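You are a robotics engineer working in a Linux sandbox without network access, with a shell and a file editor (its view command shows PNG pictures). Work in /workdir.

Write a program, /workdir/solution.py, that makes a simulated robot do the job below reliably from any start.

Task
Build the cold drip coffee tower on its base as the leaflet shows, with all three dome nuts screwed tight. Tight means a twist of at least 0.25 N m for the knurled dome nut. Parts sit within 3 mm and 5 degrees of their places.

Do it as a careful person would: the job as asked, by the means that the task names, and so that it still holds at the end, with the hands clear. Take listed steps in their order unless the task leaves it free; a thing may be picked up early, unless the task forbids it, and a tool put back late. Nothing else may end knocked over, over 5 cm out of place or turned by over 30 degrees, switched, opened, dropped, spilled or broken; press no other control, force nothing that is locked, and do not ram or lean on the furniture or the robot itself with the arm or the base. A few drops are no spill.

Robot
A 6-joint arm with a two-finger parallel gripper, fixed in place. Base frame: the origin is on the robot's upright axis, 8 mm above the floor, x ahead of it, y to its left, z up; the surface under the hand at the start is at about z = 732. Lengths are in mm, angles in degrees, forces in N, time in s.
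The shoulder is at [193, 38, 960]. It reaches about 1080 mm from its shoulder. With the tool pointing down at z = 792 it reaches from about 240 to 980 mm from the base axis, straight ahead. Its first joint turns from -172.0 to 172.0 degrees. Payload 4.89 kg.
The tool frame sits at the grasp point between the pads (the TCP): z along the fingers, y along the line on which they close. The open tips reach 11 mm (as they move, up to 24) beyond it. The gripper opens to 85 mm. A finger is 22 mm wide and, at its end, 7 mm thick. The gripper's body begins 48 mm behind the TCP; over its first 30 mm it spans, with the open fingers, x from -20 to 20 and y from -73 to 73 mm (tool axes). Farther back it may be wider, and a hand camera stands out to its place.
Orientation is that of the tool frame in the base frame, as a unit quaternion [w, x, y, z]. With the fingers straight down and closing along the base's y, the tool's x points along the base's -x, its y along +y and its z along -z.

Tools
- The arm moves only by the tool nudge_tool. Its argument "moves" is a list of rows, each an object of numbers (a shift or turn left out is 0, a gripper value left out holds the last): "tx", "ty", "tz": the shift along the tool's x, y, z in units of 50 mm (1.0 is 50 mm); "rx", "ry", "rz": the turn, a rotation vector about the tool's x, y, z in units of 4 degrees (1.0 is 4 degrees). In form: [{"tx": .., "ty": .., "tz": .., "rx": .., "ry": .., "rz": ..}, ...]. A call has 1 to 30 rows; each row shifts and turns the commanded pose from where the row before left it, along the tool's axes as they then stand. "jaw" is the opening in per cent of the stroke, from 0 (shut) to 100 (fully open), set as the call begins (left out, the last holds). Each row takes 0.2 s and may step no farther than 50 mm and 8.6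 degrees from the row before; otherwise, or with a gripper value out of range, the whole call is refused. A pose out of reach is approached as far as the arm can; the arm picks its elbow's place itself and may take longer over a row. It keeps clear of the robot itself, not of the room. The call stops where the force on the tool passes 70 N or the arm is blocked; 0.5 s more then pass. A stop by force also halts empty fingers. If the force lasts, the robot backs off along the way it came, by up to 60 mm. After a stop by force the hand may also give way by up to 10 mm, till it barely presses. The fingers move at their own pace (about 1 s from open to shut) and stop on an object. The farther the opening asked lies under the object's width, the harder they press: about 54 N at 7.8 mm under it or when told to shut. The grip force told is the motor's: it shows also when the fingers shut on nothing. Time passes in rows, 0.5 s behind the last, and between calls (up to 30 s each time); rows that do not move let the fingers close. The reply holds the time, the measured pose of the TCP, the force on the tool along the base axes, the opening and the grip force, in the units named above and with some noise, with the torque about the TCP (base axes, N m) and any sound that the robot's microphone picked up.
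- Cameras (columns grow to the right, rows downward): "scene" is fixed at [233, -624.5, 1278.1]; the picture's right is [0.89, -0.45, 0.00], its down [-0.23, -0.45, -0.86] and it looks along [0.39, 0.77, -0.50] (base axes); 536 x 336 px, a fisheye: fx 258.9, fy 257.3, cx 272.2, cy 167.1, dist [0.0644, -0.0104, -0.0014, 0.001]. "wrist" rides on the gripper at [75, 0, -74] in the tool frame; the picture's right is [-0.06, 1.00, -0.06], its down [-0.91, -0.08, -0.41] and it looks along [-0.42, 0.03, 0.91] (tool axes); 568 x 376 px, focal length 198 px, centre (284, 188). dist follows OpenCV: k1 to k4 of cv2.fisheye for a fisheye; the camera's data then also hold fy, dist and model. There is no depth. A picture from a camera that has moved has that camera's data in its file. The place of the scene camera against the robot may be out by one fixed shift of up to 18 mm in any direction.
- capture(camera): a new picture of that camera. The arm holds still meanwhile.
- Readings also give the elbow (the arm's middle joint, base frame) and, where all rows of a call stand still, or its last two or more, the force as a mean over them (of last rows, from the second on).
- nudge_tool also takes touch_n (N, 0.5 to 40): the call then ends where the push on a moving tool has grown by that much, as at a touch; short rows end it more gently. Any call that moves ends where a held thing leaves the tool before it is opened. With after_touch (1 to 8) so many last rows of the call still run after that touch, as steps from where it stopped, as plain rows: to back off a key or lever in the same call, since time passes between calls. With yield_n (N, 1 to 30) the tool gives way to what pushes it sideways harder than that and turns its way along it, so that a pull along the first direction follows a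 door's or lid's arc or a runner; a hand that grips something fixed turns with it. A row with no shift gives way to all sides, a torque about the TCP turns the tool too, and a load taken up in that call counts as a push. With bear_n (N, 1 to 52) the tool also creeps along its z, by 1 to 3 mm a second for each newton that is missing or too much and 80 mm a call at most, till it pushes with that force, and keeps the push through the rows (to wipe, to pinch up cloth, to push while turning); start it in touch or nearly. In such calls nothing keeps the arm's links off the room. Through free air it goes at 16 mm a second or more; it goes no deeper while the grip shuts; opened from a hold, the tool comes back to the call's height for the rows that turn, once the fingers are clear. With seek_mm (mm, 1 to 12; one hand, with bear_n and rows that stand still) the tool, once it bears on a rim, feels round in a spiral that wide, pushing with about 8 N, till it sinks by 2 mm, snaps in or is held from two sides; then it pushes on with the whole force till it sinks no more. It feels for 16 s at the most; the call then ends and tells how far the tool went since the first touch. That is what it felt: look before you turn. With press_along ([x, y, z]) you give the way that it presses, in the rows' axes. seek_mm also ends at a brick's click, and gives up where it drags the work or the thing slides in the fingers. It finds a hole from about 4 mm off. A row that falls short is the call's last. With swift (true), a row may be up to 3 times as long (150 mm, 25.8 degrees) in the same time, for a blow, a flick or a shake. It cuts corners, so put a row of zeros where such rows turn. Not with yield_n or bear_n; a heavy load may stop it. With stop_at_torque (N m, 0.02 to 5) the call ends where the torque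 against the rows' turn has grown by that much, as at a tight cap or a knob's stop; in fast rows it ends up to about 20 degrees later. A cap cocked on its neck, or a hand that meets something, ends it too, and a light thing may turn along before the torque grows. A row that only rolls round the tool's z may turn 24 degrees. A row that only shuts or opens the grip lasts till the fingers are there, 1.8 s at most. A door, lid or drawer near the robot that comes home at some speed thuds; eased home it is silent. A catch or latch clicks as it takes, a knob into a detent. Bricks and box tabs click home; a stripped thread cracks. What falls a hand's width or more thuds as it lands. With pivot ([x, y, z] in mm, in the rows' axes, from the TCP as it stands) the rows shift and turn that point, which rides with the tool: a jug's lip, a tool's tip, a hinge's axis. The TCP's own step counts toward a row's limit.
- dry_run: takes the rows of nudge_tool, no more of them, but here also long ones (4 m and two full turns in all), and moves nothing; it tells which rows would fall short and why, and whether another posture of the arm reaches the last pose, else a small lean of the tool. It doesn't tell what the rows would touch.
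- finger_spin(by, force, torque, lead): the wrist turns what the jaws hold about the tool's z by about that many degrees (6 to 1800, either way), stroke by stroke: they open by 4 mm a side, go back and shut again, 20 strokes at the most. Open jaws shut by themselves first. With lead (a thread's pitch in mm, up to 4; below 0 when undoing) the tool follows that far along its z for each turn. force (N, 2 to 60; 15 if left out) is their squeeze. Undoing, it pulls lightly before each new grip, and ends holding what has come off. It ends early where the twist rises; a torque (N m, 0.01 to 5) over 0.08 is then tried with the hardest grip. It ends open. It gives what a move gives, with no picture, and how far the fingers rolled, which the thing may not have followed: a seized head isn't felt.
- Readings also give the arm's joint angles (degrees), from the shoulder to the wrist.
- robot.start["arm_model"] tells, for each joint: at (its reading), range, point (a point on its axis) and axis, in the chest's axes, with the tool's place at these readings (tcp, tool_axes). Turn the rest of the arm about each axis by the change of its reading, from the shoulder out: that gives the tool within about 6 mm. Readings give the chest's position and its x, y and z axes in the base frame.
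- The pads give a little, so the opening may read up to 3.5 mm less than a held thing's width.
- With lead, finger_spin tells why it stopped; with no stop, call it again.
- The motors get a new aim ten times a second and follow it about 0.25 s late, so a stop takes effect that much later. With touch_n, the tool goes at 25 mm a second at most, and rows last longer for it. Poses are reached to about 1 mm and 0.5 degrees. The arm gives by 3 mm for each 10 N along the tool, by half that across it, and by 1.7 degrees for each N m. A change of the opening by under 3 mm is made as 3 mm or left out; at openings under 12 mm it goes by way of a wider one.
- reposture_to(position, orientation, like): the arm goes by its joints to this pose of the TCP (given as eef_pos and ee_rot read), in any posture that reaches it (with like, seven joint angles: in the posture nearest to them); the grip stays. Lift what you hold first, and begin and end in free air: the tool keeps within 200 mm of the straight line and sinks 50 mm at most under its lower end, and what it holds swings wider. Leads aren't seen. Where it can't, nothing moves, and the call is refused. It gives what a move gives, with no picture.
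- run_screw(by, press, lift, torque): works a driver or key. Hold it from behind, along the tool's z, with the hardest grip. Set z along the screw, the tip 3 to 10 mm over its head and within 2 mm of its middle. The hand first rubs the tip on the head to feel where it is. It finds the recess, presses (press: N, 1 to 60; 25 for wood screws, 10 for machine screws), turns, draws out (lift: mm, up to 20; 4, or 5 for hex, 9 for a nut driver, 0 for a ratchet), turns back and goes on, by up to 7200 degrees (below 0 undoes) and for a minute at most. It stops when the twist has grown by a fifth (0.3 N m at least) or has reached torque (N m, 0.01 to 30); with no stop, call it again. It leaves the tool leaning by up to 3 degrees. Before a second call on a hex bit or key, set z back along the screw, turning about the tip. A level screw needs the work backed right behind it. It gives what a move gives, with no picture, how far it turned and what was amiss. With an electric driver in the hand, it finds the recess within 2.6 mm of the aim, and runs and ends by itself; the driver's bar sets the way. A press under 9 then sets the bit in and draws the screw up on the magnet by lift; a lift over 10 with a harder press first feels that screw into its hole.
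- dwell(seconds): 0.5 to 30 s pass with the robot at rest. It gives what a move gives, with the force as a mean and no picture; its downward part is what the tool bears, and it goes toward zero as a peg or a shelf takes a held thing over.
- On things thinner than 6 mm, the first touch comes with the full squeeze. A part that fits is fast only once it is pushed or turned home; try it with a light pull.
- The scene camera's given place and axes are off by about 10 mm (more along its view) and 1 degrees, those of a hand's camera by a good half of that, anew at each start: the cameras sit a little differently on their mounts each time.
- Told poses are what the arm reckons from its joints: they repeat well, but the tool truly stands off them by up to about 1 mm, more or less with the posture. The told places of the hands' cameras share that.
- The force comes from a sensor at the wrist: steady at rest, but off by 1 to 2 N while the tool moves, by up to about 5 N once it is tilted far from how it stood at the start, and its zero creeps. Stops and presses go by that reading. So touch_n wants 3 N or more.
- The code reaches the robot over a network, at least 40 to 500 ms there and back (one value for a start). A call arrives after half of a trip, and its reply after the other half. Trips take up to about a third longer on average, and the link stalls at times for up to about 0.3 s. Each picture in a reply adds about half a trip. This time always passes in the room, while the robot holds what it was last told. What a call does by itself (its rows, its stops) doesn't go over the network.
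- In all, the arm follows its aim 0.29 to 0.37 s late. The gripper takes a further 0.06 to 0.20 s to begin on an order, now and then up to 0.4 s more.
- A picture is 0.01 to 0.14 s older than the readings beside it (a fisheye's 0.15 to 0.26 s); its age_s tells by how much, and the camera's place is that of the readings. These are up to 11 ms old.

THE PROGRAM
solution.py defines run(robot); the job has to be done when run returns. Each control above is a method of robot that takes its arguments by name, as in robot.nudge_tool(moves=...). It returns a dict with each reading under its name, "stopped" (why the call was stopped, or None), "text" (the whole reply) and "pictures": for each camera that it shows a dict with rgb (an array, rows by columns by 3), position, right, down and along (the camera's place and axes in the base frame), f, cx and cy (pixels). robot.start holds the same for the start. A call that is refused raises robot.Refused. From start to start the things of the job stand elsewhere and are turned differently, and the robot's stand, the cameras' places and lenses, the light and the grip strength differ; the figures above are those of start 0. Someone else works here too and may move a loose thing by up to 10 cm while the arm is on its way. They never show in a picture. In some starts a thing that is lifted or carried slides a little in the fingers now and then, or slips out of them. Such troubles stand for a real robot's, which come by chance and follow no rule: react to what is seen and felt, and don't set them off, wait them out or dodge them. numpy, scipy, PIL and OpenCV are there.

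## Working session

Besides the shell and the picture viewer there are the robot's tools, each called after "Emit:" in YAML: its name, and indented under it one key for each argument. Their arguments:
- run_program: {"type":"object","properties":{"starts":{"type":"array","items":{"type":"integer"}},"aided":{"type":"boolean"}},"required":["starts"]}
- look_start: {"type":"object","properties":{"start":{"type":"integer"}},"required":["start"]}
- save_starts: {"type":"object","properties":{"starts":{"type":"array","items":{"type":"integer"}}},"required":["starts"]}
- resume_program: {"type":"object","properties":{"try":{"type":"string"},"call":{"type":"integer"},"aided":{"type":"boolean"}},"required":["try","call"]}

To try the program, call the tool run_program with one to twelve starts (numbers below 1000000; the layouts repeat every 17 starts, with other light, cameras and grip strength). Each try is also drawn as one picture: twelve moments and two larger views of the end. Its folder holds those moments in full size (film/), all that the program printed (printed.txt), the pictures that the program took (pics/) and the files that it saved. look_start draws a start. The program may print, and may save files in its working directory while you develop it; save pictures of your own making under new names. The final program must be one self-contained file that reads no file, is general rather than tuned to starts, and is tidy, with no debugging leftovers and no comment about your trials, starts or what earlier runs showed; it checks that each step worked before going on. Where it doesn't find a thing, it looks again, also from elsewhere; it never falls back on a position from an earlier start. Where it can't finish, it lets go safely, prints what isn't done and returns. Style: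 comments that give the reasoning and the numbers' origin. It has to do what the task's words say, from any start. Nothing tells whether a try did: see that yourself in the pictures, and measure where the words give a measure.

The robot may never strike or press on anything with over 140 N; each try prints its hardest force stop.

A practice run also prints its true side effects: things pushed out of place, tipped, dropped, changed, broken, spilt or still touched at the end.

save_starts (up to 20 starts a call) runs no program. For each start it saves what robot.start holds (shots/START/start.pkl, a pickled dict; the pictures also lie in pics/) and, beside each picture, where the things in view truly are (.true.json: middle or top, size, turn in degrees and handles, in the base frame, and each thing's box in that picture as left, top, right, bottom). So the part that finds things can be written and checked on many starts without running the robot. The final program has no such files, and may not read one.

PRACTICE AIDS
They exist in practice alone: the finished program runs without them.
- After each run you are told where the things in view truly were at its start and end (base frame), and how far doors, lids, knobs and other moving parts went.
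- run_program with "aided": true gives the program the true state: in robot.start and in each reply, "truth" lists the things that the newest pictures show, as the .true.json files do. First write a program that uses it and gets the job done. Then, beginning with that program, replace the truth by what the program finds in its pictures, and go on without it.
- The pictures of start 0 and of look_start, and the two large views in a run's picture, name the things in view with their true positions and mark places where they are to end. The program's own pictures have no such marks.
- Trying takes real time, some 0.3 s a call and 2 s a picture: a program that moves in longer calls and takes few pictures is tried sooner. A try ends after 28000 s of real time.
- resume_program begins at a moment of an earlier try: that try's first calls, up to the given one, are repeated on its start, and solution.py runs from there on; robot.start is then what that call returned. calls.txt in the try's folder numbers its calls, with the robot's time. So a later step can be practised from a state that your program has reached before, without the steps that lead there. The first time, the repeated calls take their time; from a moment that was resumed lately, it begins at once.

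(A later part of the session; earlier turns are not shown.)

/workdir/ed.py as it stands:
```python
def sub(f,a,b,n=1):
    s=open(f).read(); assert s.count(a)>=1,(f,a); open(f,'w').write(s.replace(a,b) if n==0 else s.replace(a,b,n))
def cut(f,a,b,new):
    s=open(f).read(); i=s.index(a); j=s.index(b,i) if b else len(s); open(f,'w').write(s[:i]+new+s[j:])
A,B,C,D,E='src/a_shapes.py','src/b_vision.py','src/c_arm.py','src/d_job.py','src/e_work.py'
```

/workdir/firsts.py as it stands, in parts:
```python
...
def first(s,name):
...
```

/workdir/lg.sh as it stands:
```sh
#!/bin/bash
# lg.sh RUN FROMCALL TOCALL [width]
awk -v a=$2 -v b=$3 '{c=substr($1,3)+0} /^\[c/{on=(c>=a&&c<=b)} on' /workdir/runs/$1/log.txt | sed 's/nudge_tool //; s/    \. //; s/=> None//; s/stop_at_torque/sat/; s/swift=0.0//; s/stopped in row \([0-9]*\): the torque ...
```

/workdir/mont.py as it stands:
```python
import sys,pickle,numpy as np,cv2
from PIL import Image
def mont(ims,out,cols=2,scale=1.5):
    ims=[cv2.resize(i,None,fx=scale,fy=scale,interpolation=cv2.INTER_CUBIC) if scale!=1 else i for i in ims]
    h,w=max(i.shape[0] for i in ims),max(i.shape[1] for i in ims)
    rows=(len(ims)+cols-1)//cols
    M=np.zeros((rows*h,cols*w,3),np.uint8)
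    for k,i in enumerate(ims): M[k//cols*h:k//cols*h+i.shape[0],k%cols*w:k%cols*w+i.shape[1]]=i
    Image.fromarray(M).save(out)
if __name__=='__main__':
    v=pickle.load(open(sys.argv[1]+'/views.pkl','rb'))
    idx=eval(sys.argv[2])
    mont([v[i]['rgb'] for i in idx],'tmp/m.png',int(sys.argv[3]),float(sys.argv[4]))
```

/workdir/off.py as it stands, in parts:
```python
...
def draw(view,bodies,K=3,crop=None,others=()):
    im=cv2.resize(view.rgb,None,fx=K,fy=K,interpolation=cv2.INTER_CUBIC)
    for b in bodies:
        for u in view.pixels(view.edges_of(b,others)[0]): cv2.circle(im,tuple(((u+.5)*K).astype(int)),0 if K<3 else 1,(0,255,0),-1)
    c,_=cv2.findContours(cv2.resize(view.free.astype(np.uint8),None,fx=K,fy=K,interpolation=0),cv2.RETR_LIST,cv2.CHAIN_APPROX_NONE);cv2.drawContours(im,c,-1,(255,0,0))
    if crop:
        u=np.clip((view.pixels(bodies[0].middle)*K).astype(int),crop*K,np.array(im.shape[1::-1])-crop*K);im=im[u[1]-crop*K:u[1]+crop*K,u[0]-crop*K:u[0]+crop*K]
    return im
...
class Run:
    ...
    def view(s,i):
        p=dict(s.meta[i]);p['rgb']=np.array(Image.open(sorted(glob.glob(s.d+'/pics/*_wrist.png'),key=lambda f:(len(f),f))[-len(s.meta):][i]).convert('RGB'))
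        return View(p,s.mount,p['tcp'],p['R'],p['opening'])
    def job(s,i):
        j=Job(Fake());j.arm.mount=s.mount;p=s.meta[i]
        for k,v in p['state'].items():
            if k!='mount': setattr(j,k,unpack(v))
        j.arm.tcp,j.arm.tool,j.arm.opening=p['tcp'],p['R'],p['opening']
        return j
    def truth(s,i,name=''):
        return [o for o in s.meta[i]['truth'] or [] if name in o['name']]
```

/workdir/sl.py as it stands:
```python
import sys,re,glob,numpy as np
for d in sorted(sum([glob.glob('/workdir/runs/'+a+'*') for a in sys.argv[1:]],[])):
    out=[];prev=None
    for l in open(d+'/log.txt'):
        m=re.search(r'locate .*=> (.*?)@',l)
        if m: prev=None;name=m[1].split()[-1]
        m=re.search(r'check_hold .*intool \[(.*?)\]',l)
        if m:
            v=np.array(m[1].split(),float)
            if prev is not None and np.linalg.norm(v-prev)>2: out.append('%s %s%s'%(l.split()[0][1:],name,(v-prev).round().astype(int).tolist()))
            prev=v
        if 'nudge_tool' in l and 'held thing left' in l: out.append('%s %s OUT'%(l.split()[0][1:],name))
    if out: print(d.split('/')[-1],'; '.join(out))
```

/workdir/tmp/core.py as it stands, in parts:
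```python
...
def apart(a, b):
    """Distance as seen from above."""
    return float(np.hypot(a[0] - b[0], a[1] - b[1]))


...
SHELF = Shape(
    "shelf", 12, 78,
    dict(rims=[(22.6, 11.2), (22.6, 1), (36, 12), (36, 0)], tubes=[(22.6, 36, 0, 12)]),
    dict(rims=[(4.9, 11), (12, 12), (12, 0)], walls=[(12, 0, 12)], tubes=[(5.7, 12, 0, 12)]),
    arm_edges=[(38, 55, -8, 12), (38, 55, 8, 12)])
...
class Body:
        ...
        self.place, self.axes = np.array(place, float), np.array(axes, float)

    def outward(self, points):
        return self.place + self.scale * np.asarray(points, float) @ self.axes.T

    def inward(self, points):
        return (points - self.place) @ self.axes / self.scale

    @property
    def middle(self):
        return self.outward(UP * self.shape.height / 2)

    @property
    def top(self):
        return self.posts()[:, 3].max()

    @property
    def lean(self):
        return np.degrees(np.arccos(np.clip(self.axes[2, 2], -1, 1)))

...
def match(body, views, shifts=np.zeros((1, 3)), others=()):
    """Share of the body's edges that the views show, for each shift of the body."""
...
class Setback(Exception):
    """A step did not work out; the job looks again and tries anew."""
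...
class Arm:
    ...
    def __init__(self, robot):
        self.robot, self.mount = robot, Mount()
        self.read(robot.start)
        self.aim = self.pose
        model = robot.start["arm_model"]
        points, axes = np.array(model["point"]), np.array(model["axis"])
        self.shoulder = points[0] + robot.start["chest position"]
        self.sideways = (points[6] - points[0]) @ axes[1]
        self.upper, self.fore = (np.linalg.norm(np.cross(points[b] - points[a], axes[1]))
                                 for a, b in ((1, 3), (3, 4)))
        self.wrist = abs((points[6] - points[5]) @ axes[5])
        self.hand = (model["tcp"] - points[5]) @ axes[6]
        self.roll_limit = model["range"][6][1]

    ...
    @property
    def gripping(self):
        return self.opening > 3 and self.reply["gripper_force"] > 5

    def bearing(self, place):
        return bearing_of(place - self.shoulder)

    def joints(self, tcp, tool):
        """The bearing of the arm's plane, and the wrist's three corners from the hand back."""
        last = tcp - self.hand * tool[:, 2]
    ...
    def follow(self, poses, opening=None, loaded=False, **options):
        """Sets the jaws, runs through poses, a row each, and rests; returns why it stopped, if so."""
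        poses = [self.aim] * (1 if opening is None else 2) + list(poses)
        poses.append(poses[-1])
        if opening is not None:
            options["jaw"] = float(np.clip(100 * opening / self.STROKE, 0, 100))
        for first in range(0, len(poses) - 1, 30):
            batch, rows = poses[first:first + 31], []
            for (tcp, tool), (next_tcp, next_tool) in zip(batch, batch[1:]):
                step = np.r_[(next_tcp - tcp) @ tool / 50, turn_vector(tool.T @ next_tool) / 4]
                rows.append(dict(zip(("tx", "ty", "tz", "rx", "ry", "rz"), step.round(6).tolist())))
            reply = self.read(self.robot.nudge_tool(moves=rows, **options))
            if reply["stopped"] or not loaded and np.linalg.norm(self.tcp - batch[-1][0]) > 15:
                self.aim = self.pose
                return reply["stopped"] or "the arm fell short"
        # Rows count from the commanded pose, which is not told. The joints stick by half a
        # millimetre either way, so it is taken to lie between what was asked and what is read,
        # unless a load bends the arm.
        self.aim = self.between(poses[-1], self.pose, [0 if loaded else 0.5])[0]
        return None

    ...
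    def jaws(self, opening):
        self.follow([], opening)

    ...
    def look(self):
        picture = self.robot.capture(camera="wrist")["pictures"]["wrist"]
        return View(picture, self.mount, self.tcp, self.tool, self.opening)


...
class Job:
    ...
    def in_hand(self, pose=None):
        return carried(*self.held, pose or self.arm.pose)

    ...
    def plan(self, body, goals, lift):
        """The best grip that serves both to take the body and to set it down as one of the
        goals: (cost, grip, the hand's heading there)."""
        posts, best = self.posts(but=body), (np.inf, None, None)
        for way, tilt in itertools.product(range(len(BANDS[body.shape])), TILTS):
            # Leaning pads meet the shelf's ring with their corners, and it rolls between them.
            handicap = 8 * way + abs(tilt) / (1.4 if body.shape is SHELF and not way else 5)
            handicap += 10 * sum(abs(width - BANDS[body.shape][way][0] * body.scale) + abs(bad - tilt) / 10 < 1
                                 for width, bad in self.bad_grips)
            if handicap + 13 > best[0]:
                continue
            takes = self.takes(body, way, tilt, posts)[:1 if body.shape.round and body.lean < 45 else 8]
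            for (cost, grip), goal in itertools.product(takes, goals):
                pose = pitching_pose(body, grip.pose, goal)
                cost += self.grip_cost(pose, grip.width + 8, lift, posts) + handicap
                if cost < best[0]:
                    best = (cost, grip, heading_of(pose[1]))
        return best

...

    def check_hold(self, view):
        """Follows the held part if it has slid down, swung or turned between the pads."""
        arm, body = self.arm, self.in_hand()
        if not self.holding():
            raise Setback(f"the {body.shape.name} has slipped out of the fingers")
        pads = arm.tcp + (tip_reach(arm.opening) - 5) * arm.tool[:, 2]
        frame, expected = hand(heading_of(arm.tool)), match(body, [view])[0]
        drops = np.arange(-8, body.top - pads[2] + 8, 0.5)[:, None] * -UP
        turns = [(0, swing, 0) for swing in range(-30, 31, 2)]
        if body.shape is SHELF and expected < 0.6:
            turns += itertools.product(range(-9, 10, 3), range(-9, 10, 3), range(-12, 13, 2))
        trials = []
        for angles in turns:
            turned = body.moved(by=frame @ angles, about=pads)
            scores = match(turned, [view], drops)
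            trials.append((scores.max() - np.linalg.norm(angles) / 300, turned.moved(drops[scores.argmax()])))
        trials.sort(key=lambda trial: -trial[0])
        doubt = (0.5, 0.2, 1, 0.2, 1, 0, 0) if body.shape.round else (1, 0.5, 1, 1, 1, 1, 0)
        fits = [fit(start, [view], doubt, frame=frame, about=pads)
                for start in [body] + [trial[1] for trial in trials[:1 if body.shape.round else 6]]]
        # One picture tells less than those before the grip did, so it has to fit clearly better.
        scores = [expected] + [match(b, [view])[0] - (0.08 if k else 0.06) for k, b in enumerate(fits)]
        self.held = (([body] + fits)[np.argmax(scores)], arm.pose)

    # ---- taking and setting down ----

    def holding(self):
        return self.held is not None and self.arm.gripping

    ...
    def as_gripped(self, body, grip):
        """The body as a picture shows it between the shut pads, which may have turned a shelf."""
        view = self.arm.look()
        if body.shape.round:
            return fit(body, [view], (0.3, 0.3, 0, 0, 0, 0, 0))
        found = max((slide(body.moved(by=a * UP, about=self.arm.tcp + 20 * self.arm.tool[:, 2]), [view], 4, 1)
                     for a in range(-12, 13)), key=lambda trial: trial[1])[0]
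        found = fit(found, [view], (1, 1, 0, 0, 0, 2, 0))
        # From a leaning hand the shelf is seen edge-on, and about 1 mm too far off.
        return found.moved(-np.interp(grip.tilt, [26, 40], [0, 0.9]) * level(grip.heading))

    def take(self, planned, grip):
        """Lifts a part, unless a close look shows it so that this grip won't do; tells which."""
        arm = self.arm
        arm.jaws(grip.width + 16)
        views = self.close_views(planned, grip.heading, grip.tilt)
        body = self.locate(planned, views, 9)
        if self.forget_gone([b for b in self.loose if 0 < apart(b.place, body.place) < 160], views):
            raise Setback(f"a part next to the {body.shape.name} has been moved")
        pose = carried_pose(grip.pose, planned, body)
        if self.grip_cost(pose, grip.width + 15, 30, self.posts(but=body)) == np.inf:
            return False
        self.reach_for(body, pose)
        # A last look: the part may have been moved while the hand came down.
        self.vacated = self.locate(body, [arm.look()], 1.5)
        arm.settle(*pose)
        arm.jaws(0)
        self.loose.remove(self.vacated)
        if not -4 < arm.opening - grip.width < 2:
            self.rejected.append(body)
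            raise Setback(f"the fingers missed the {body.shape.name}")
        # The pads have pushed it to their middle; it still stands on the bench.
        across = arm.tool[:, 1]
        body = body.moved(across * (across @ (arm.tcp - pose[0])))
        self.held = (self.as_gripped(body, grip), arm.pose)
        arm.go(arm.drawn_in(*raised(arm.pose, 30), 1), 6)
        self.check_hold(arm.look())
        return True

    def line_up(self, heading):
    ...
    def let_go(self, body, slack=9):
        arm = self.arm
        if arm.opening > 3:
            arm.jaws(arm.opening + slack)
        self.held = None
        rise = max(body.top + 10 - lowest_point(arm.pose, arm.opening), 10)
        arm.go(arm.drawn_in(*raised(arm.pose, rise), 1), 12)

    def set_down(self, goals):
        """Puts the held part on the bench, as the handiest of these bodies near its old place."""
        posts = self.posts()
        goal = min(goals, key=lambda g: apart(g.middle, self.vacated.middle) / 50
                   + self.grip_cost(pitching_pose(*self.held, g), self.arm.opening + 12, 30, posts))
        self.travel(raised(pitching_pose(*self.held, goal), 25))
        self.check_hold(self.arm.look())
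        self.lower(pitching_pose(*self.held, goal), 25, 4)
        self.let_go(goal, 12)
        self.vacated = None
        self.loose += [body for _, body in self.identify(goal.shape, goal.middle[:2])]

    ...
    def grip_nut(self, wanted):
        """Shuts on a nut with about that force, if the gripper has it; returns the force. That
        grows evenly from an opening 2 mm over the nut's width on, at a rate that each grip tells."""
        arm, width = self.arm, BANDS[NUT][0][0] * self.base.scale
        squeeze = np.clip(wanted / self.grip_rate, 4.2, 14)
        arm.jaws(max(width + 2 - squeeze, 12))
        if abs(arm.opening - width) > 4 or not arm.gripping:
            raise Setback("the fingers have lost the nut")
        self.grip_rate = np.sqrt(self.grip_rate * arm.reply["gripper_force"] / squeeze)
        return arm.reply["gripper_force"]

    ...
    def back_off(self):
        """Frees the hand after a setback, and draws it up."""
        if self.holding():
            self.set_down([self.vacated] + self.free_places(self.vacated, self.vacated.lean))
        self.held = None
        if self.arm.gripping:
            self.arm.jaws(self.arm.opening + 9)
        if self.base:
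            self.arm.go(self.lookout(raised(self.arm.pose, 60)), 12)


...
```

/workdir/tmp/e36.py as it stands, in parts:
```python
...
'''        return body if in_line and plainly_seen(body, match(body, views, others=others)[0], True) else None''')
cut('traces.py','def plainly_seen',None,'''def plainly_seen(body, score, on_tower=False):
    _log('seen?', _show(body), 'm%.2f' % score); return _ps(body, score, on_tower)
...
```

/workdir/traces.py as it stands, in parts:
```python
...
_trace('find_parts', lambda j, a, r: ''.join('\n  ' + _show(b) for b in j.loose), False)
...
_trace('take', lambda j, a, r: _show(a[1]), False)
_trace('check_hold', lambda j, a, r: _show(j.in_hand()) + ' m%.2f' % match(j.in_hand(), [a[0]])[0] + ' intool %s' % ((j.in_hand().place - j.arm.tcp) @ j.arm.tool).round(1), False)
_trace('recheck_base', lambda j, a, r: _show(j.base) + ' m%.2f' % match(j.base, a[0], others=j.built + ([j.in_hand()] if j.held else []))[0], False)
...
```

View /workdir/runs/039_start100/film.png

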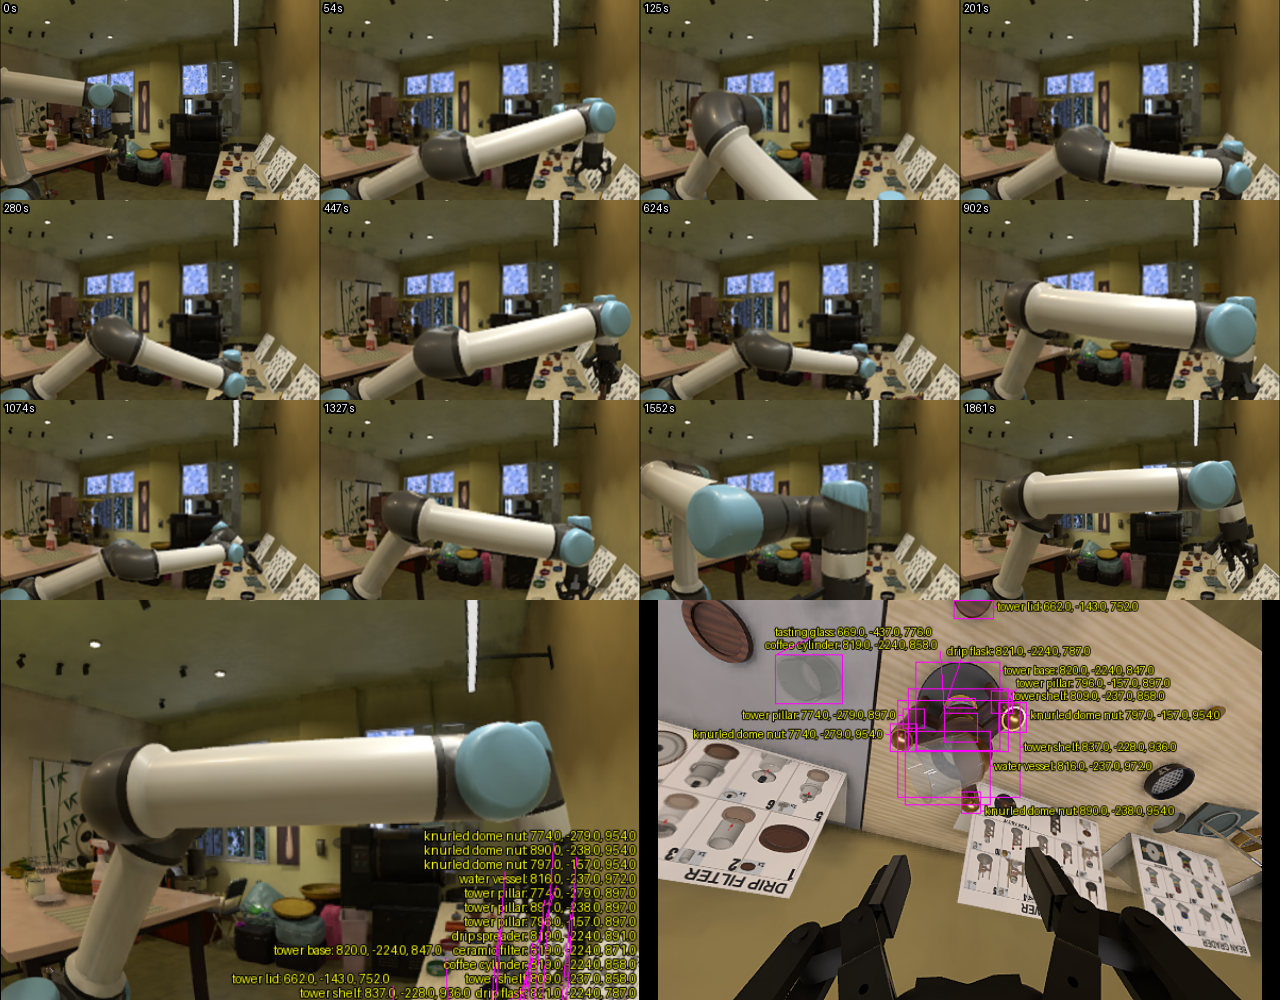

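```bash
cd /workdir && ./lg.sh 039_start100 600 625 200; python3 - <<'E'
from off import *
r=Run('039_start100')
for i in (171,172,173,174,175,176,177,185,190,200,273):
    print(i,r.meta[i]['call'],[(o['centre'],o['tilt'],o['foot_top_z']) for o in r.truth(i,'vessel') if 'centre' in o])
E
```

```text
[c601 p170 t1339] moves=14 -> [811.5 -135.1 1021.2] F [-0.2 0.1 -0.6] T [0.04 -0.01 -0.01] o 44.8 0.0 
[c602 p171 t1339] recheck_base => True base@[ 822.93 -206.72 736.98] lean0.0 yaw-25.32 err[ 0.9 0.3 -0. ] tilt0 m0.76
[c602 p171 t1339] seen? dome nut@[ 816.88 -135.91 942.58] lean0.1 err[0.9 0.1 0.6] tilt0 m0.68
[c602 p171 t1339] on_tower => dome nut@[ 816.88 -135.91 942.58] lean0.1 err[0.9 0.1 0.6] tilt0 rel [-33.16 56.92 190.66] off [-0.27 -0.16 1.04]
[c602 p171 t1339] add_part 
[c602 p171 t1339] MARK add_part 602 built 12
[c602 p171 t1339] plan => (12.54 grip(h12 t0 w62.5) -15.32) 
[c603 p171 t1343] moves=2 jaw=92.3 -> [811.5 -135.1 1021.2] F [-0.2 0.0 -1.1] T [0.04 -0.02 0.0] o 78.7 0.1 
[c604 p171 t1348] moves=21 -> [906.6 180.3 860.8] F [-0.1 0.5 0.0] T [-0.03 0.01 0.0] o 78.7 0.0 
[c606 p172 t1352] moves=13 -> [907.3 179.2 860.8] F [0.0 0.0 -0.7] T [0.05 0.02 -0.01] o 78.7 0.0 
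[c607 p173 t1352] seen? water vessel@[907.91 179.37 736.44] lean0.0 err[-0.1 0.4 -0.6] tilt0 m0.52
[c607 p173 t1352] locate => water vessel@[907.91 179.37 736.44] lean0.0 err[-0.1 0.4 -0.6] tilt0 
[c607 p173 t1352] forget_gone => () 
[c608 p173 t1354] moves=4 -> [907.9 179.2 838.4] F [-0.1 0.4 -0.6] T [-0.02 0.02 0.01] o 78.7 0.1 
[c609 p173 t1356] moves=9 touch_n=5.0 -> [907.9 179.2 799.8] F [-0.1 0.3 -0.3] T [0.01 0.0 0.0] o 78.7 0.1 
[c610 p174 t1356] seen? water vessel@[907.68 179.22 736.57] lean0.0 err[-0.3 0.2 -0.4] tilt0 m0.81
[c610 p174 t1356] locate => water vessel@[907.68 179.22 736.57] lean0.0 err[-0.3 0.2 -0.4] tilt0 
[c611 p174 t1358] moves=3 -> [907.9 179.3 800.0] F [-1.0 1.0 -0.6] T [-0.11 -0.11 0.01] o 78.7 0.1 
[c612 p174 t1360] moves=2 jaw=0.0 -> [907.9 179.2 800.3] F [-0.9 1.3 -0.3] T [-0.14 -0.1 0.01] o 62.4 73.9 
[c613 p175 t1360] as_gripped (water vessel@[907.94 179.21 736.44] lean0.0 err[-0.1 0.2 -0.6] tilt0 grip(h12 t0 w62.5)) => water vessel@[908. 179.09 736.44] lean0.0 err[ 0. 0.1 -0.6] tilt0 
[c614 p175 t1363] moves=8 -> [907.8 179.2 831.2] F [0.6 -0.2 -1.0] T [0.06 0.12 -0.03] o 62.4 0.3 
[c615 p176 t1363] !! check_hold Setback: the water vessel has slipped out of the fingers
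[c615 p176 t1363] !! take Setback: the water vessel has slipped out of the fingers
[c615 p176 t1363] !! add_part Setback: the water vessel has slipped out of the fingers
[c616 p176 t1366] moves=8 -> [908.2 179.6 890.7] F [0.7 0.6 -1.8] T [-0.05 0.13 -0.03] o 62.4 73.7 
[c616 p176 t1366] back_off 
[c617 p176 t1372] moves=30 -> [483.0 -348.1 1038.6] F [-0.1 0.1 -1.2] T [0.04 0.03 -0.02] o 61.9 72.4 
[c618 p176 t1374] moves=5 -> [400.3 -366.6 1038.7] F [0.3 -0.2 -0.7] T [0.08 0.09 -0.01] o 61.9 72.9 
[c620 p177 t1377] moves=10 -> [487.9 -258.6 1039.7] F [-0.1 0.4 -0.6] T [-0.01 0.01 -0.02] o 61.9 73.5 
[c622 p178 t1380] moves=9 -> [542.9 -131.0 1039.6] F [-0.5 0.1 -1.6] T [0.01 -0.06 -0.01] o 61.9 73.0 
[c624 p179 t1384] moves=14 -> [560.4 7.5 1039.9] F [0.3 -0.1 -1.3] T [0.06 0.05 -0.01] o 61.9 72.9 
171 602 [([908.0, 179.0, 777.0], 0, [737.0, 818.0])]
172 605 [([908.0, 179.0, 777.0], 0, [737.0, 818.0])]
173 607 [([908.0, 179.0, 777.0], 0, [737.0, 818.0])]
174 610 [([908.0, 179.0, 777.0], 0, [737.0, 818.0])]
175 613 [([908.0, 179.0, 777.0], 0, [737.0, 818.0])]
176 615 [([908.0, 179.0, 777.0], 0, [737.0, 818.0])]
177 619 [([398.0, -363.0, 984.0], 6, [941.0, 1028.0])]
185 635 [([606.0, -550.0, 986.0], 6, [942.0, 1030.0])]
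190 645 [([768.0, -241.0, 983.0], 28, [928.0, 1039.0])]
200 667 [([816.0, -237.0, 972.0], 56, [915.0, 1029.0])]
273 822 [([816.0, -237.0, 972.0], 56, [915.0, 1029.0])]
```

```bash
cd /workdir && ./lg.sh 039_start90 328 385 190
```

```text
[c328 p118 t601] moves=5 touch_n=5.0 -> [992.6 97.2 775.1] F [0.4 -0.8 2.3] T [0.23 0.15 0.1] o 40.0 0.0 
[c329 p119 t601] seen? shelf@[1062.31 59.97 748.6 ] lean0.0 yaw34.12 err[ 2.2 -2.6 -0.4] tilt0 m1.04
[c329 p119 t601] locate => shelf@[1062.31 59.97 748.6 ] lean0.0 yaw34.12 err[ 2.2 -2.6 -0.4] tilt0 
[c330 p119 t603] moves=2 jaw=0.0 -> [992.6 97.2 775.3] F [0.2 -0.9 2.5] T [0.27 0.14 0.09] o 24.4 51.1 
[c331 p120 t603] as_gripped (shelf@[1059.91 62.27 748.87] lean0.0 yaw34.27 err[-0.2 0.7 -0.1] tilt0 grip(h-41 t45 w24.5)) => shelf@[1057.99 61.91 748.87] lean0.0 yaw34.21 err[-2.2 0.3 -0.1] 
[c332 p120 t605] moves=8 -> [992.5 97.2 804.8] F [-0.2 -0.6 0.5] T [0.13 -0.01 0.11] o 24.4 51.3 
[c333 p121 t605] check_hold shelf@[1057.31 63.03 777.39] lean4.0 yaw34.43 err[-2.8 1.4 -1.6] tilt0 m0.77 intool [-31.4 16.4 69.7]
[c333 p121 t605] take => True grip(h-41 t45 w24.5)
[c333 p121 t605] MARK put 333 built 8
[c334 p121 t610] moves=20 -> [754.0 -69.9 1004.8] F [1.4 -0.2 0.3] T [0.04 0.2 0.08] o 24.4 50.6 
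[c335 p122 t610] check_hold shelf@[828.43 -61.81 981.88] lean0.4 yaw68.95 err[-2.2 -1.4 5.9] tilt4 m0.74 intool [-31. 16.5 70. ]
[c335 p122 t610] recheck_base => True base@[831.94 -62.84 749.34] lean0.0 yaw69.34 err[ 1.9 -0.8 0.3] tilt0 m0.70
[c336 p122 t612] moves=3 -> [757.0 -70.6 990.4] F [1.1 -0.6 1.1] T [0.08 0.26 0.12] o 24.4 51.2 
[c337 p123 t612] check_hold shelf@[831.34 -62.02 967.37] lean0.2 yaw69.49 err[-2.3 -0.9 6.4] tilt4 m0.71 intool [-31. 16.5 70. ]
[c337 p123 t612] recheck_base => True base@[831.85 -62.78 749.21] lean0.0 yaw69.38 err[ 1.8 -0.8 0.2] tilt0 m0.81
[c338 p123 t613] moves=3 -> [756.9 -70.8 983.8] F [0.1 -0.1 0.9] T [0.02 0.15 0.11] o 24.4 51.2 
[c339 p123 t614] moves=3 -> [757.3 -71.1 984.2] F [0.5 0.1 0.1] T [0.0 0.12 0.06] o 24.4 51.3 
[c340 p123 t616] moves=14 touch_n=5.0 -> [757.2 -71.1 983.8] F [0.8 0.2 0.8] T [-0.02 0.16 0.02] o 24.4 50.5 TOUCH 5
[c341 p124 t616] check_hold shelf@[831.54 -62.52 960.77] lean0.2 yaw69.49 err[-2.1 -1.2 5.8] tilt4 m0.75 intool [-31. 16.5 70. ]
[c341 p124 t616] insert (-6.00 [0. 0. 0.] 5) => 26.36 
[c342 p124 t617] moves=4 -> [757.4 -71.2 990.0] F [0.1 -0.5 -0.5] T [0.08 0.02 0.11] o 24.4 50.4 
[c343 p125 t617] check_hold shelf@[831.74 -62.62 966.97] lean0.2 yaw69.49 err[-1.9 -1.3 6. ] tilt4 m0.73 intool [-31. 16.5 70. ]
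[c343 p125 t617] recheck_base => True base@[832.19 -62.95 749.29] lean0.0 yaw69.37 err[ 2.2 -0.9 0.3] tilt0 m0.80
[c344 p125 t619] moves=3 -> [758.4 -72.5 984.3] F [0.4 -0.2 0.3] T [0.05 0.13 0.08] o 24.4 50.7 
[c345 p125 t620] moves=3 -> [758.4 -71.7 984.5] F [0.2 -0.6 0.4] T [0.05 0.12 0.14] o 24.4 50.5 
[c346 p125 t622] moves=14 touch_n=5.0 -> [757.5 -71.5 983.9] F [0.7 -0.6 0.9] T [0.05 0.16 0.11] o 24.4 50.6 TOUCH 5
[c347 p126 t622] check_hold shelf@[831.74 -63.02 960.52] lean0.2 yaw69.44 err[-1.9 -0.7 5.5] tilt4 m0.73 intool [-31. 16.5 70. ]
[c347 p126 t622] insert (-6.00 [0. 0. 0.] 5) => 26.36 
[c348 p126 t623] moves=4 -> [757.5 -71.6 989.9] F [1.0 -0.2 0.1] T [0.06 0.15 0.07] o 24.4 50.5 
[c349 p127 t623] check_hold shelf@[831.73 -63.02 966.54] lean0.2 yaw69.48 err[-1.9 -0.7 5.5] tilt4 m0.73 intool [-31. 16.5 70. ]
[c349 p127 t623] recheck_base => True base@[832.03 -62.82 749.29] lean0.0 yaw69.42 err[ 2. -0.8 0.3] tilt0 m0.79
[c350 p127 t624] moves=3 -> [759.6 -71.5 984.5] F [0.4 -0.2 0.1] T [0.04 0.1 0.1] o 24.4 51.0 
[c351 p127 t626] moves=14 touch_n=5.0 -> [759.4 -71.6 984.0] F [0.3 -0.1 1.0] T [0.03 0.12 0.09] o 24.4 50.9 TOUCH 5
[c352 p128 t626] check_hold shelf@[833.63 -63.02 960.64] lean0.2 yaw69.48 err[-2. -0.7 5.6] tilt4 m0.72 intool [-31. 16.5 70. ]
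[c352 p128 t626] insert (-6.00 [1.3 0. 0. ] 5) => 26.36 
[c353 p128 t628] moves=4 -> [759.4 -71.8 990.2] F [0.7 0.1 0.1] T [0.01 0.11 0.04] o 24.4 50.7 
[c354 p129 t628] check_hold shelf@[833.63 -63.22 966.84] lean0.2 yaw69.48 err[-2. -0.9 5.8] tilt4 m0.69 intool [-31. 16.5 70. ]
[c354 p129 t628] recheck_base => True base@[832.18 -62.71 749.34] lean0.0 yaw69.41 err[ 2.2 -0.7 0.3] tilt0 m0.78
[c355 p129 t629] moves=3 -> [758.1 -69.7 984.2] F [0.7 -0.4 0.5] T [0.04 0.15 0.1] o 24.4 51.1 
[c356 p129 t630] moves=3 -> [758.1 -69.5 984.2] F [0.8 -0.8 0.9] T [0.1 0.24 0.15] o 24.4 50.9 
[c357 p129 t631] moves=3 -> [758.1 -69.6 985.3] F [0.6 -0.5 -0.3] T [0.06 0.07 0.1] o 24.4 50.7 
[c358 p129 t633] moves=3 -> [759.0 -70.7 984.0] F [0.7 -0.7 -0.4] T [0.07 0.08 0.13] o 24.4 51.0 
[c359 p129 t634] moves=13 touch_n=5.0 -> [759.2 -69.9 984.0] F [0.3 0.4 1.2] T [-0.01 0.18 0.02] o 24.4 50.9 TOUCH 4
[c360 p130 t634] check_hold shelf@[833.43 -61.32 960.64] lean0.2 yaw69.48 err[-2.2 -1. 5.6] tilt4 m0.67 intool [-31. 16.5 70. ]
[c360 p130 t634] insert (-6.00 [0.65 1.13 0. ] 5) => 26.36 
[c361 p130 t636] moves=4 -> [759.0 -70.0 990.2] F [0.0 -0.7 0.0] T [0.07 0.05 0.12] o 24.4 50.4 
[c362 p131 t636] check_hold shelf@[833.25 -61.68 966.34] lean0.4 yaw69.30 err[-2.4 -1.3 5.3] tilt4 m0.72 intool [-30.6 16.2 70.4]
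[c362 p131 t636] recheck_base => True base@[832.13 -62.76 749.3 ] lean0.0 yaw69.41 err[ 2.1 -0.8 0.3] tilt0 m0.79
[c363 p131 t637] moves=3 -> [756.5 -70.4 984.5] F [0.5 -0.2 0.7] T [0.05 0.18 0.09] o 24.4 50.7 
[c364 p131 t638] moves=13 touch_n=5.0 -> [756.4 -70.3 983.8] F [0.4 -0.2 1.3] T [0.02 0.16 0.1] o 24.4 50.0 TOUCH 5
[c365 p132 t638] check_hold shelf@[830.81 -61.69 960.53] lean0.3 yaw69.33 err[-2.8 -1.3 5.5] tilt4 m0.72 intool [-30.6 16.2 70.4]
[c365 p132 t638] insert (-6.00 [-0.65 1.13 0. ] 5) => 26.36 
[c366 p132 t640] moves=4 -> [756.4 -70.7 989.8] F [0.6 -0.4 0.1] T [0.04 0.12 0.12] o 24.4 50.8 
[c367 p133 t640] check_hold shelf@[830.81 -62.09 966.53] lean0.3 yaw69.33 err[-2.8 -1.7 4.5] tilt4 m0.75 intool [-30.6 16.2 70.4]
[c367 p133 t640] recheck_base => True base@[831.97 -62.93 749.26] lean0.0 yaw69.34 err[ 2. -0.9 0.3] tilt0 m0.80
[c368 p133 t641] moves=3 -> [756.4 -71.6 984.6] F [0.5 0.0 -0.3] T [-0.01 0.08 0.07] o 24.4 50.9 
[c369 p133 t643] moves=14 touch_n=5.0 -> [756.4 -71.9 983.7] F [0.5 0.0 0.9] T [0.02 0.15 0.07] o 24.4 50.9 TOUCH 5
[c370 p134 t643] check_hold shelf@[830.79 -63.47 960.32] lean0.3 yaw69.35 err[-2.9 -1.1 5.3] tilt4 m0.74 intool [-30.6 16.2 70.4]
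[c370 p134 t643] insert (-6.00 [-1.3 0. 0. ] 5) => 26.36 
[c371 p134 t645] moves=5 -> [756.5 -71.7 990.5] F [1.1 -0.7 -0.6] T [0.06 0.1 0.11] o 24.4 50.5 
[c372 p135 t645] check_hold shelf@[830.89 -63.27 967.12] lean0.3 yaw69.35 err[-2.8 -0.9 5.1] tilt4 m0.73 intool [-30.6 16.2 70.4]
[c372 p135 t645] recheck_base => True base@[832.16 -62.84 749.33] lean0.0 yaw69.41 err[ 2.2 -0.8 0.3] tilt0 m0.79
[c373 p135 t646] moves=3 -> [756.5 -72.6 985.0] F [0.7 -0.8 0.1] T [0.09 0.14 0.14] o 24.4 51.1 
[c374 p135 t648] moves=14 touch_n=5.0 -> [756.5 -72.8 983.9] F [0.6 -0.6 1.2] T [0.08 0.2 0.13] o 24.4 50.8 TOUCH 5
[c375 p136 t648] check_hold shelf@[830.87 -64.19 960.5 ] lean0.3 yaw69.33 err[-2.8 -0.8 4.5] tilt4 m0.71 intool [-30.6 16.2 70.4]
[c375 p136 t648] insert (-6.00 [-0.65 -1.13 0. ] 5) => 26.36 
[c376 p136 t649] moves=4 -> [756.5 -72.6 990.3] F [1.1 0.2 -0.2] T [0.02 0.14 0.03] o 24.4 51.1 
[c377 p137 t649] check_hold shelf@[830.87 -63.99 966.9 ] lean0.3 yaw69.33 err[-2.8 -0.6 4.9] tilt4 m0.70 intool [-30.6 16.2 70.4]
[c377 p137 t649] recheck_base => True base@[831.89 -62.79 749.34] lean0.0 yaw69.37 err[ 1.9 -0.8 0.3] tilt0 m0.79
[c378 p137 t650] moves=3 -> [758.7 -72.0 984.7] F [0.6 -0.3 0.4] T [0.07 0.15 0.12] o 24.4 51.1 
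[c379 p137 t652] moves=3 -> [758.6 -72.0 984.6] F [0.5 -0.2 0.4] T [0.05 0.15 0.09] o 24.4 50.2 
[c380 p137 t653] moves=14 touch_n=5.0 -> [758.4 -72.1 983.9] F [0.0 -1.0 0.7] T [0.13 0.1 0.19] o 24.4 50.7 TOUCH 5
[c381 p138 t653] check_hold shelf@[832.76 -63.78 960.37] lean0.3 yaw69.30 err[-2.9 -1.4 5.4] tilt4 m0.72 intool [-30.6 16.2 70.4]
[c381 p138 t653] insert (-6.00 [ 0.65 -1.13 0. ] 5) => 26.36 
[c382 p138 t655] moves=5 -> [758.3 -71.8 990.8] F [0.1 -0.4 0.0] T [0.06 0.08 0.1] o 24.4 51.0 
[c382 p138 t655] !! put Setback: the shelf does not go in
[c382 p138 t655] !! add_part Setback: the shelf does not go in
[c383 p138 t662] moves=26 -> [995.6 97.0 797.3] F [0.2 -0.5 1.4] T [0.21 0.11 0.1] o 24.4 51.1 
[c384 p139 t662] check_hold shelf@[1061.23 61.26 773.47] lean0.4 yaw34.14 err[-2.9 0.7 3.5] tilt3 m0.79 intool [-30.6 16.2 70.4]
[c385 p139 t663] moves=6 touch_n=4.0 -> [995.5 96.1 792.4] F [0.1 -0.3 1.3] T [0.2 0.08 0.09] o 24.4 51.1 
```

```bash
cd /workdir && python3 t44.py 02 03; python3 - <<'E'
from off import *
r=Run('039_start90')
ims=[]
for i in (120,121,123,166):
    j=r.job(i+1);v=r.view(i)
    ims.append(draw(v,[j.in_hand((v.tcp,v.tool))],K=2))
mont(ims,'tmp/m.png',2,0.7)
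E
python3 sl.py 03 | cut -c1-220 | tail -50
```

```text
('eye', np.float64(-40.0)) 1 mean [ 0.22 -0.15  0.88 -1.03 -0.16] sd [0. 0. 0. 0. 0.]
('eye', 0) 19 mean [ 0.05 -0.06  0.34 -0.4  -0.43] sd [0.51 0.59 0.46 0.7  0.79]
('eye', np.float64(20.0)) 22 mean [-0.02  0.12  0.74 -0.61 -0.19] sd [0.62 0.71 0.68 1.04 0.92]
('eye', np.float64(40.0)) 11 mean [-0.06  0.81 -0.12  0.93  0.06] sd [0.39 0.83 0.56 0.9  0.78]
('ring', 0) 94 mean [ 0.1  -0.02  0.01 -0.03 -0.07] sd [0.55 0.66 0.6  0.52 0.59]
031_start48 c126 shelf[0, 0, -4]; c226 pillar OUT; c373 shelf[-2, 1, -3]; c383 shelf[5, 5, 6]; c468 nut OUT
031_start49 c240 pillar[9, 0, -1]
031_start50 c107 cylinder OUT; c431 shelf OUT; c499 shelf[-5, 1, -11]
031_start51 c82 shelf[0, 0, -3]; c416 shelf[0, 6, 2]
031_start52 c180 filter[-25, 0, 6]; c299 filter[4, 0, -9]; c356 filter[12, 0, -4]; c358 filter[-9, 0, -3]
031_start53 c310 nut OUT
032_start37 c185 pillar[0, 0, -3]
032_start52 c581 nut OUT
032_start54 c112 cylinder[0, 0, 4]; c324 shelf[-2, -1, -5]; c541 nut OUT; c602 nut OUT; c666 nut[0, 0, 3]
032_start56 c331 shelf[-4, -2, -4]; c335 shelf[7, -2, 6]Traceback (most recent call last):
  File "/workdir/sl.py", line 4, in <module>
    for l in open(d+'/log.txt'):
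             ~~~~^^^^^^^^^^^^^^
FileNotFoundError: [Errno 2] No such file or directory: '/workdir/runs/032_start58/log.txt'
```

View /workdir/tmp/m.png

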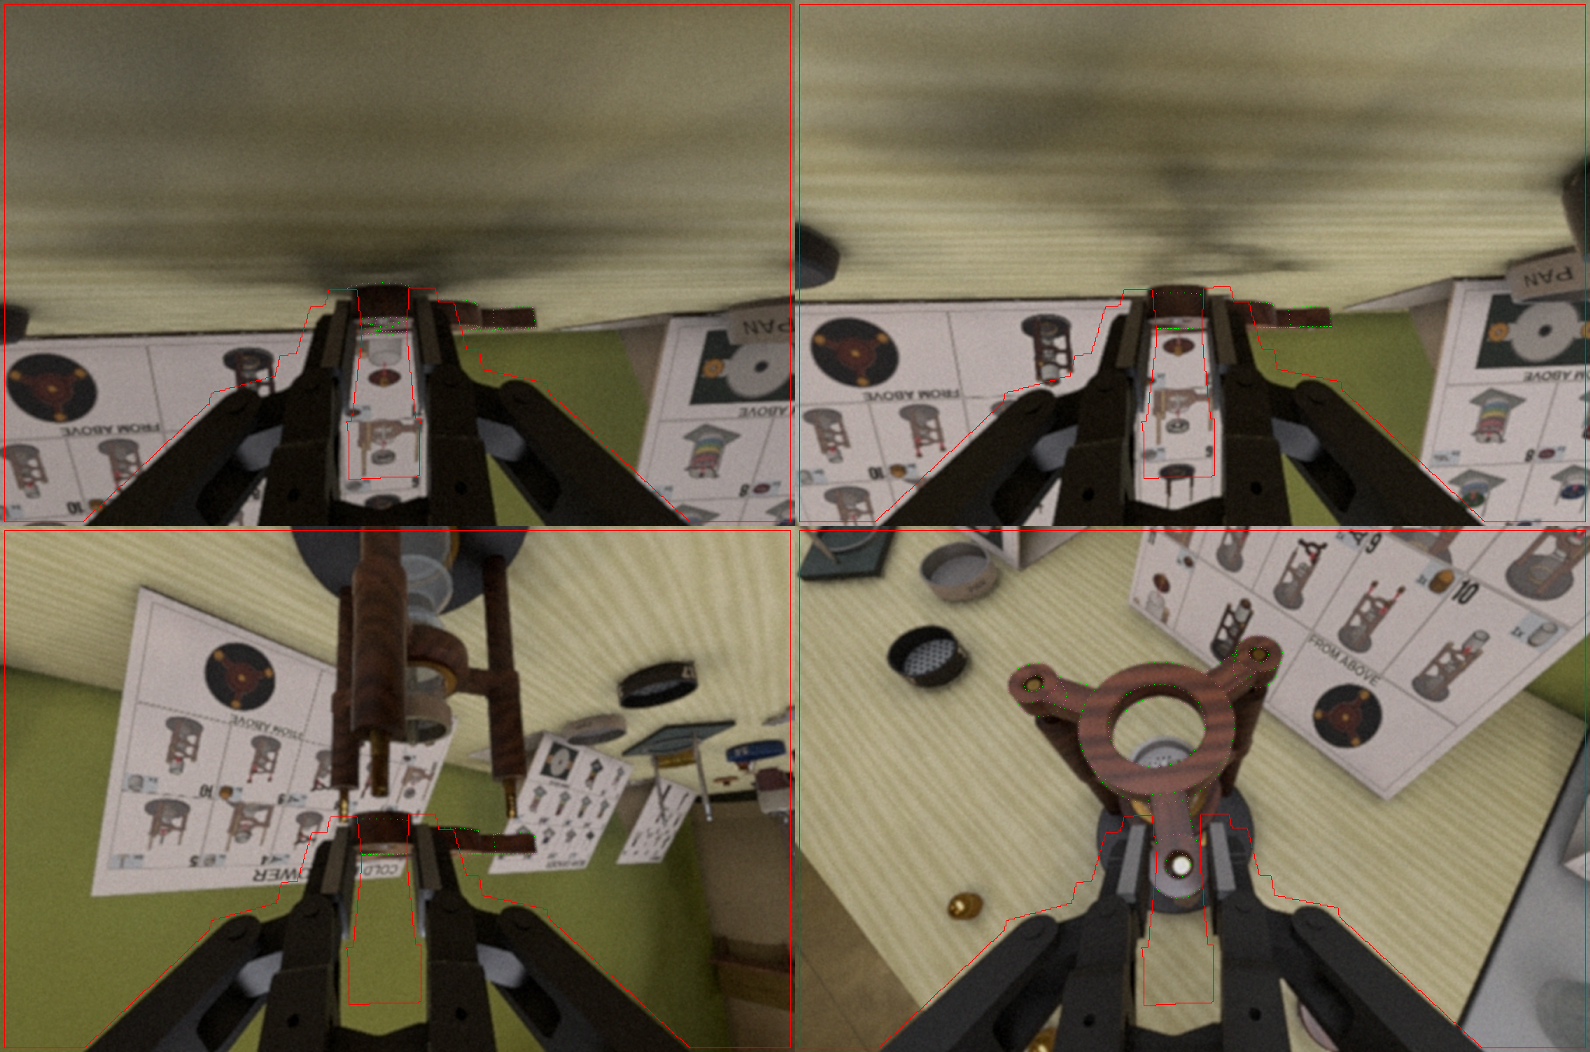

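```bash
cd /workdir && cp -r src tmp/src_039 && python3 - <<'E'
from ed import *
sub(C,'''        self.aim = self.pose
        model =''','''        self.aim, self.jaw_aim = self.pose, self.opening
        model =''')
sub(C,'''    @property
    def gripping(self):
        return self.opening > 3 and self.reply["gripper_force"] > 5
''','''    def gripping(self):
        """Whether something keeps the fingers apart. A grip that has gone slack tells nothing, as
        the fingers may yet meet the thing or each other, so it is renewed first."""
        for _ in range(3):
            if self.opening > max(self.jaw_aim + 1, 3) and self.reply["gripper_force"] < 5:
                self.jaws(self.jaw_aim)
        return self.opening > 3 and self.reply["gripper_force"] >= 5
''')
sub(C,'''        if opening is not None:
            options["jaw"]''','''        if opening is not None:
            self.jaw_aim = opening
            options["jaw"]''')
sub(E,'self.held is not None and self.arm.gripping','self.held is not None and self.arm.gripping()')
sub(E,'if abs(arm.opening - width) > 4 or not arm.gripping:','if not arm.gripping() or abs(arm.opening - width) > 4:')
sub(E,'        if self.arm.gripping:\n','        if self.arm.gripping():\n')
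sub(E,'''    def check_hold(self, view):
        """Follows the held part if it has slid down, swung or turned between the pads."""
        arm, body = self.arm, self.in_hand()
        if not self.holding():
            raise Setback(f"the {body.shape.name} has slipped out of the fingers")
''','''    def check_hold(self):
        """Follows the held part if it has slid down, swung or turned between the pads; returns
        the view that shows it."""
        if not self.holding():
            raise Setback(f"the {self.in_hand().shape.name} has slipped out of the fingers")
        arm, body, view = self.arm, self.in_hand(), self.arm.look()
''')
sub(E,'''        self.held = (([body] + fits)[np.argmax(scores)], arm.pose)
''','''        self.held = (([body] + fits)[np.argmax(scores)], arm.pose)
        return view
''')
sub(E,'''        self.check_hold(arm.look())
        return True
''','''        self.check_hold()
        if self.in_hand().middle[2] < body.middle[2] + 3:
            self.let_go(body)
            raise Setback(f"the {body.shape.name} has slid back onto the bench")
        return True
''')
sub(E,'''        view = self.arm.look()
        self.check_hold(view)
''','''        view = self.check_hold()
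''')
sub(E,'self.check_hold(arm.look())','self.check_hold()')
sub(E,'self.check_hold(self.arm.look())','self.check_hold()')
sub(D,'''            handicap += 10 * sum(abs(width''','''            # A low camera sees the shelf edge-on, and can't tell how it hangs in the fingers.
            handicap += max(tilt - 22, 0) * (body.shape is SHELF)
            handicap += 10 * sum(abs(width''')
sub('traces.py',"match(j.in_hand(), [a[0]])[0]","match(j.in_hand(), [r])[0]")
E
grep -n "gripping\|check_hold" src/[a-e]*.py; timeout 550 python3 t6.py | grep -o "^[0-9]* \|elf2* -*[0-9]*/[0-9]*" | tr '\n' ' '
```

```text
src/c_arm.py:66:    def gripping(self):
src/e_work.py:52:    def check_hold(self):
src/e_work.py:81:        return self.held is not None and self.arm.gripping()
src/e_work.py:127:        self.check_hold()
src/e_work.py:135:        view = self.check_hold()
src/e_work.py:158:            self.check_hold()
src/e_work.py:204:        self.check_hold()
src/e_work.py:334:        if not arm.gripping() or abs(arm.opening - width) > 4:
src/e_work.py:459:        if self.arm.gripping():
0  elf 0/12 elf2 -45/39 1  elf 0/13 elf2 0/23 2  elf 0/13 elf 2/16 3  elf 0/13 elf2 11/24 4  elf 6/17 elf2 0/21 5  elf 0/14 elf2 -45/40 6  elf 0/13 elf2 11/27 7  elf 0/13 elf 11/21 8  elf 0/14 elf 4/19 9  elf 0/15 elf2 -30/29 10  elf 0/13 elf 0/13 11  elf 14/26 elf2 18/26 12  elf 0/12 elf2 8/32 13  elf 0/13 elf 0/13 14  elf 0/13 elf2 -38/35 15  elf 0/18 elf2 18/25 16  elf 14/25 elf2 -30/31 
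```

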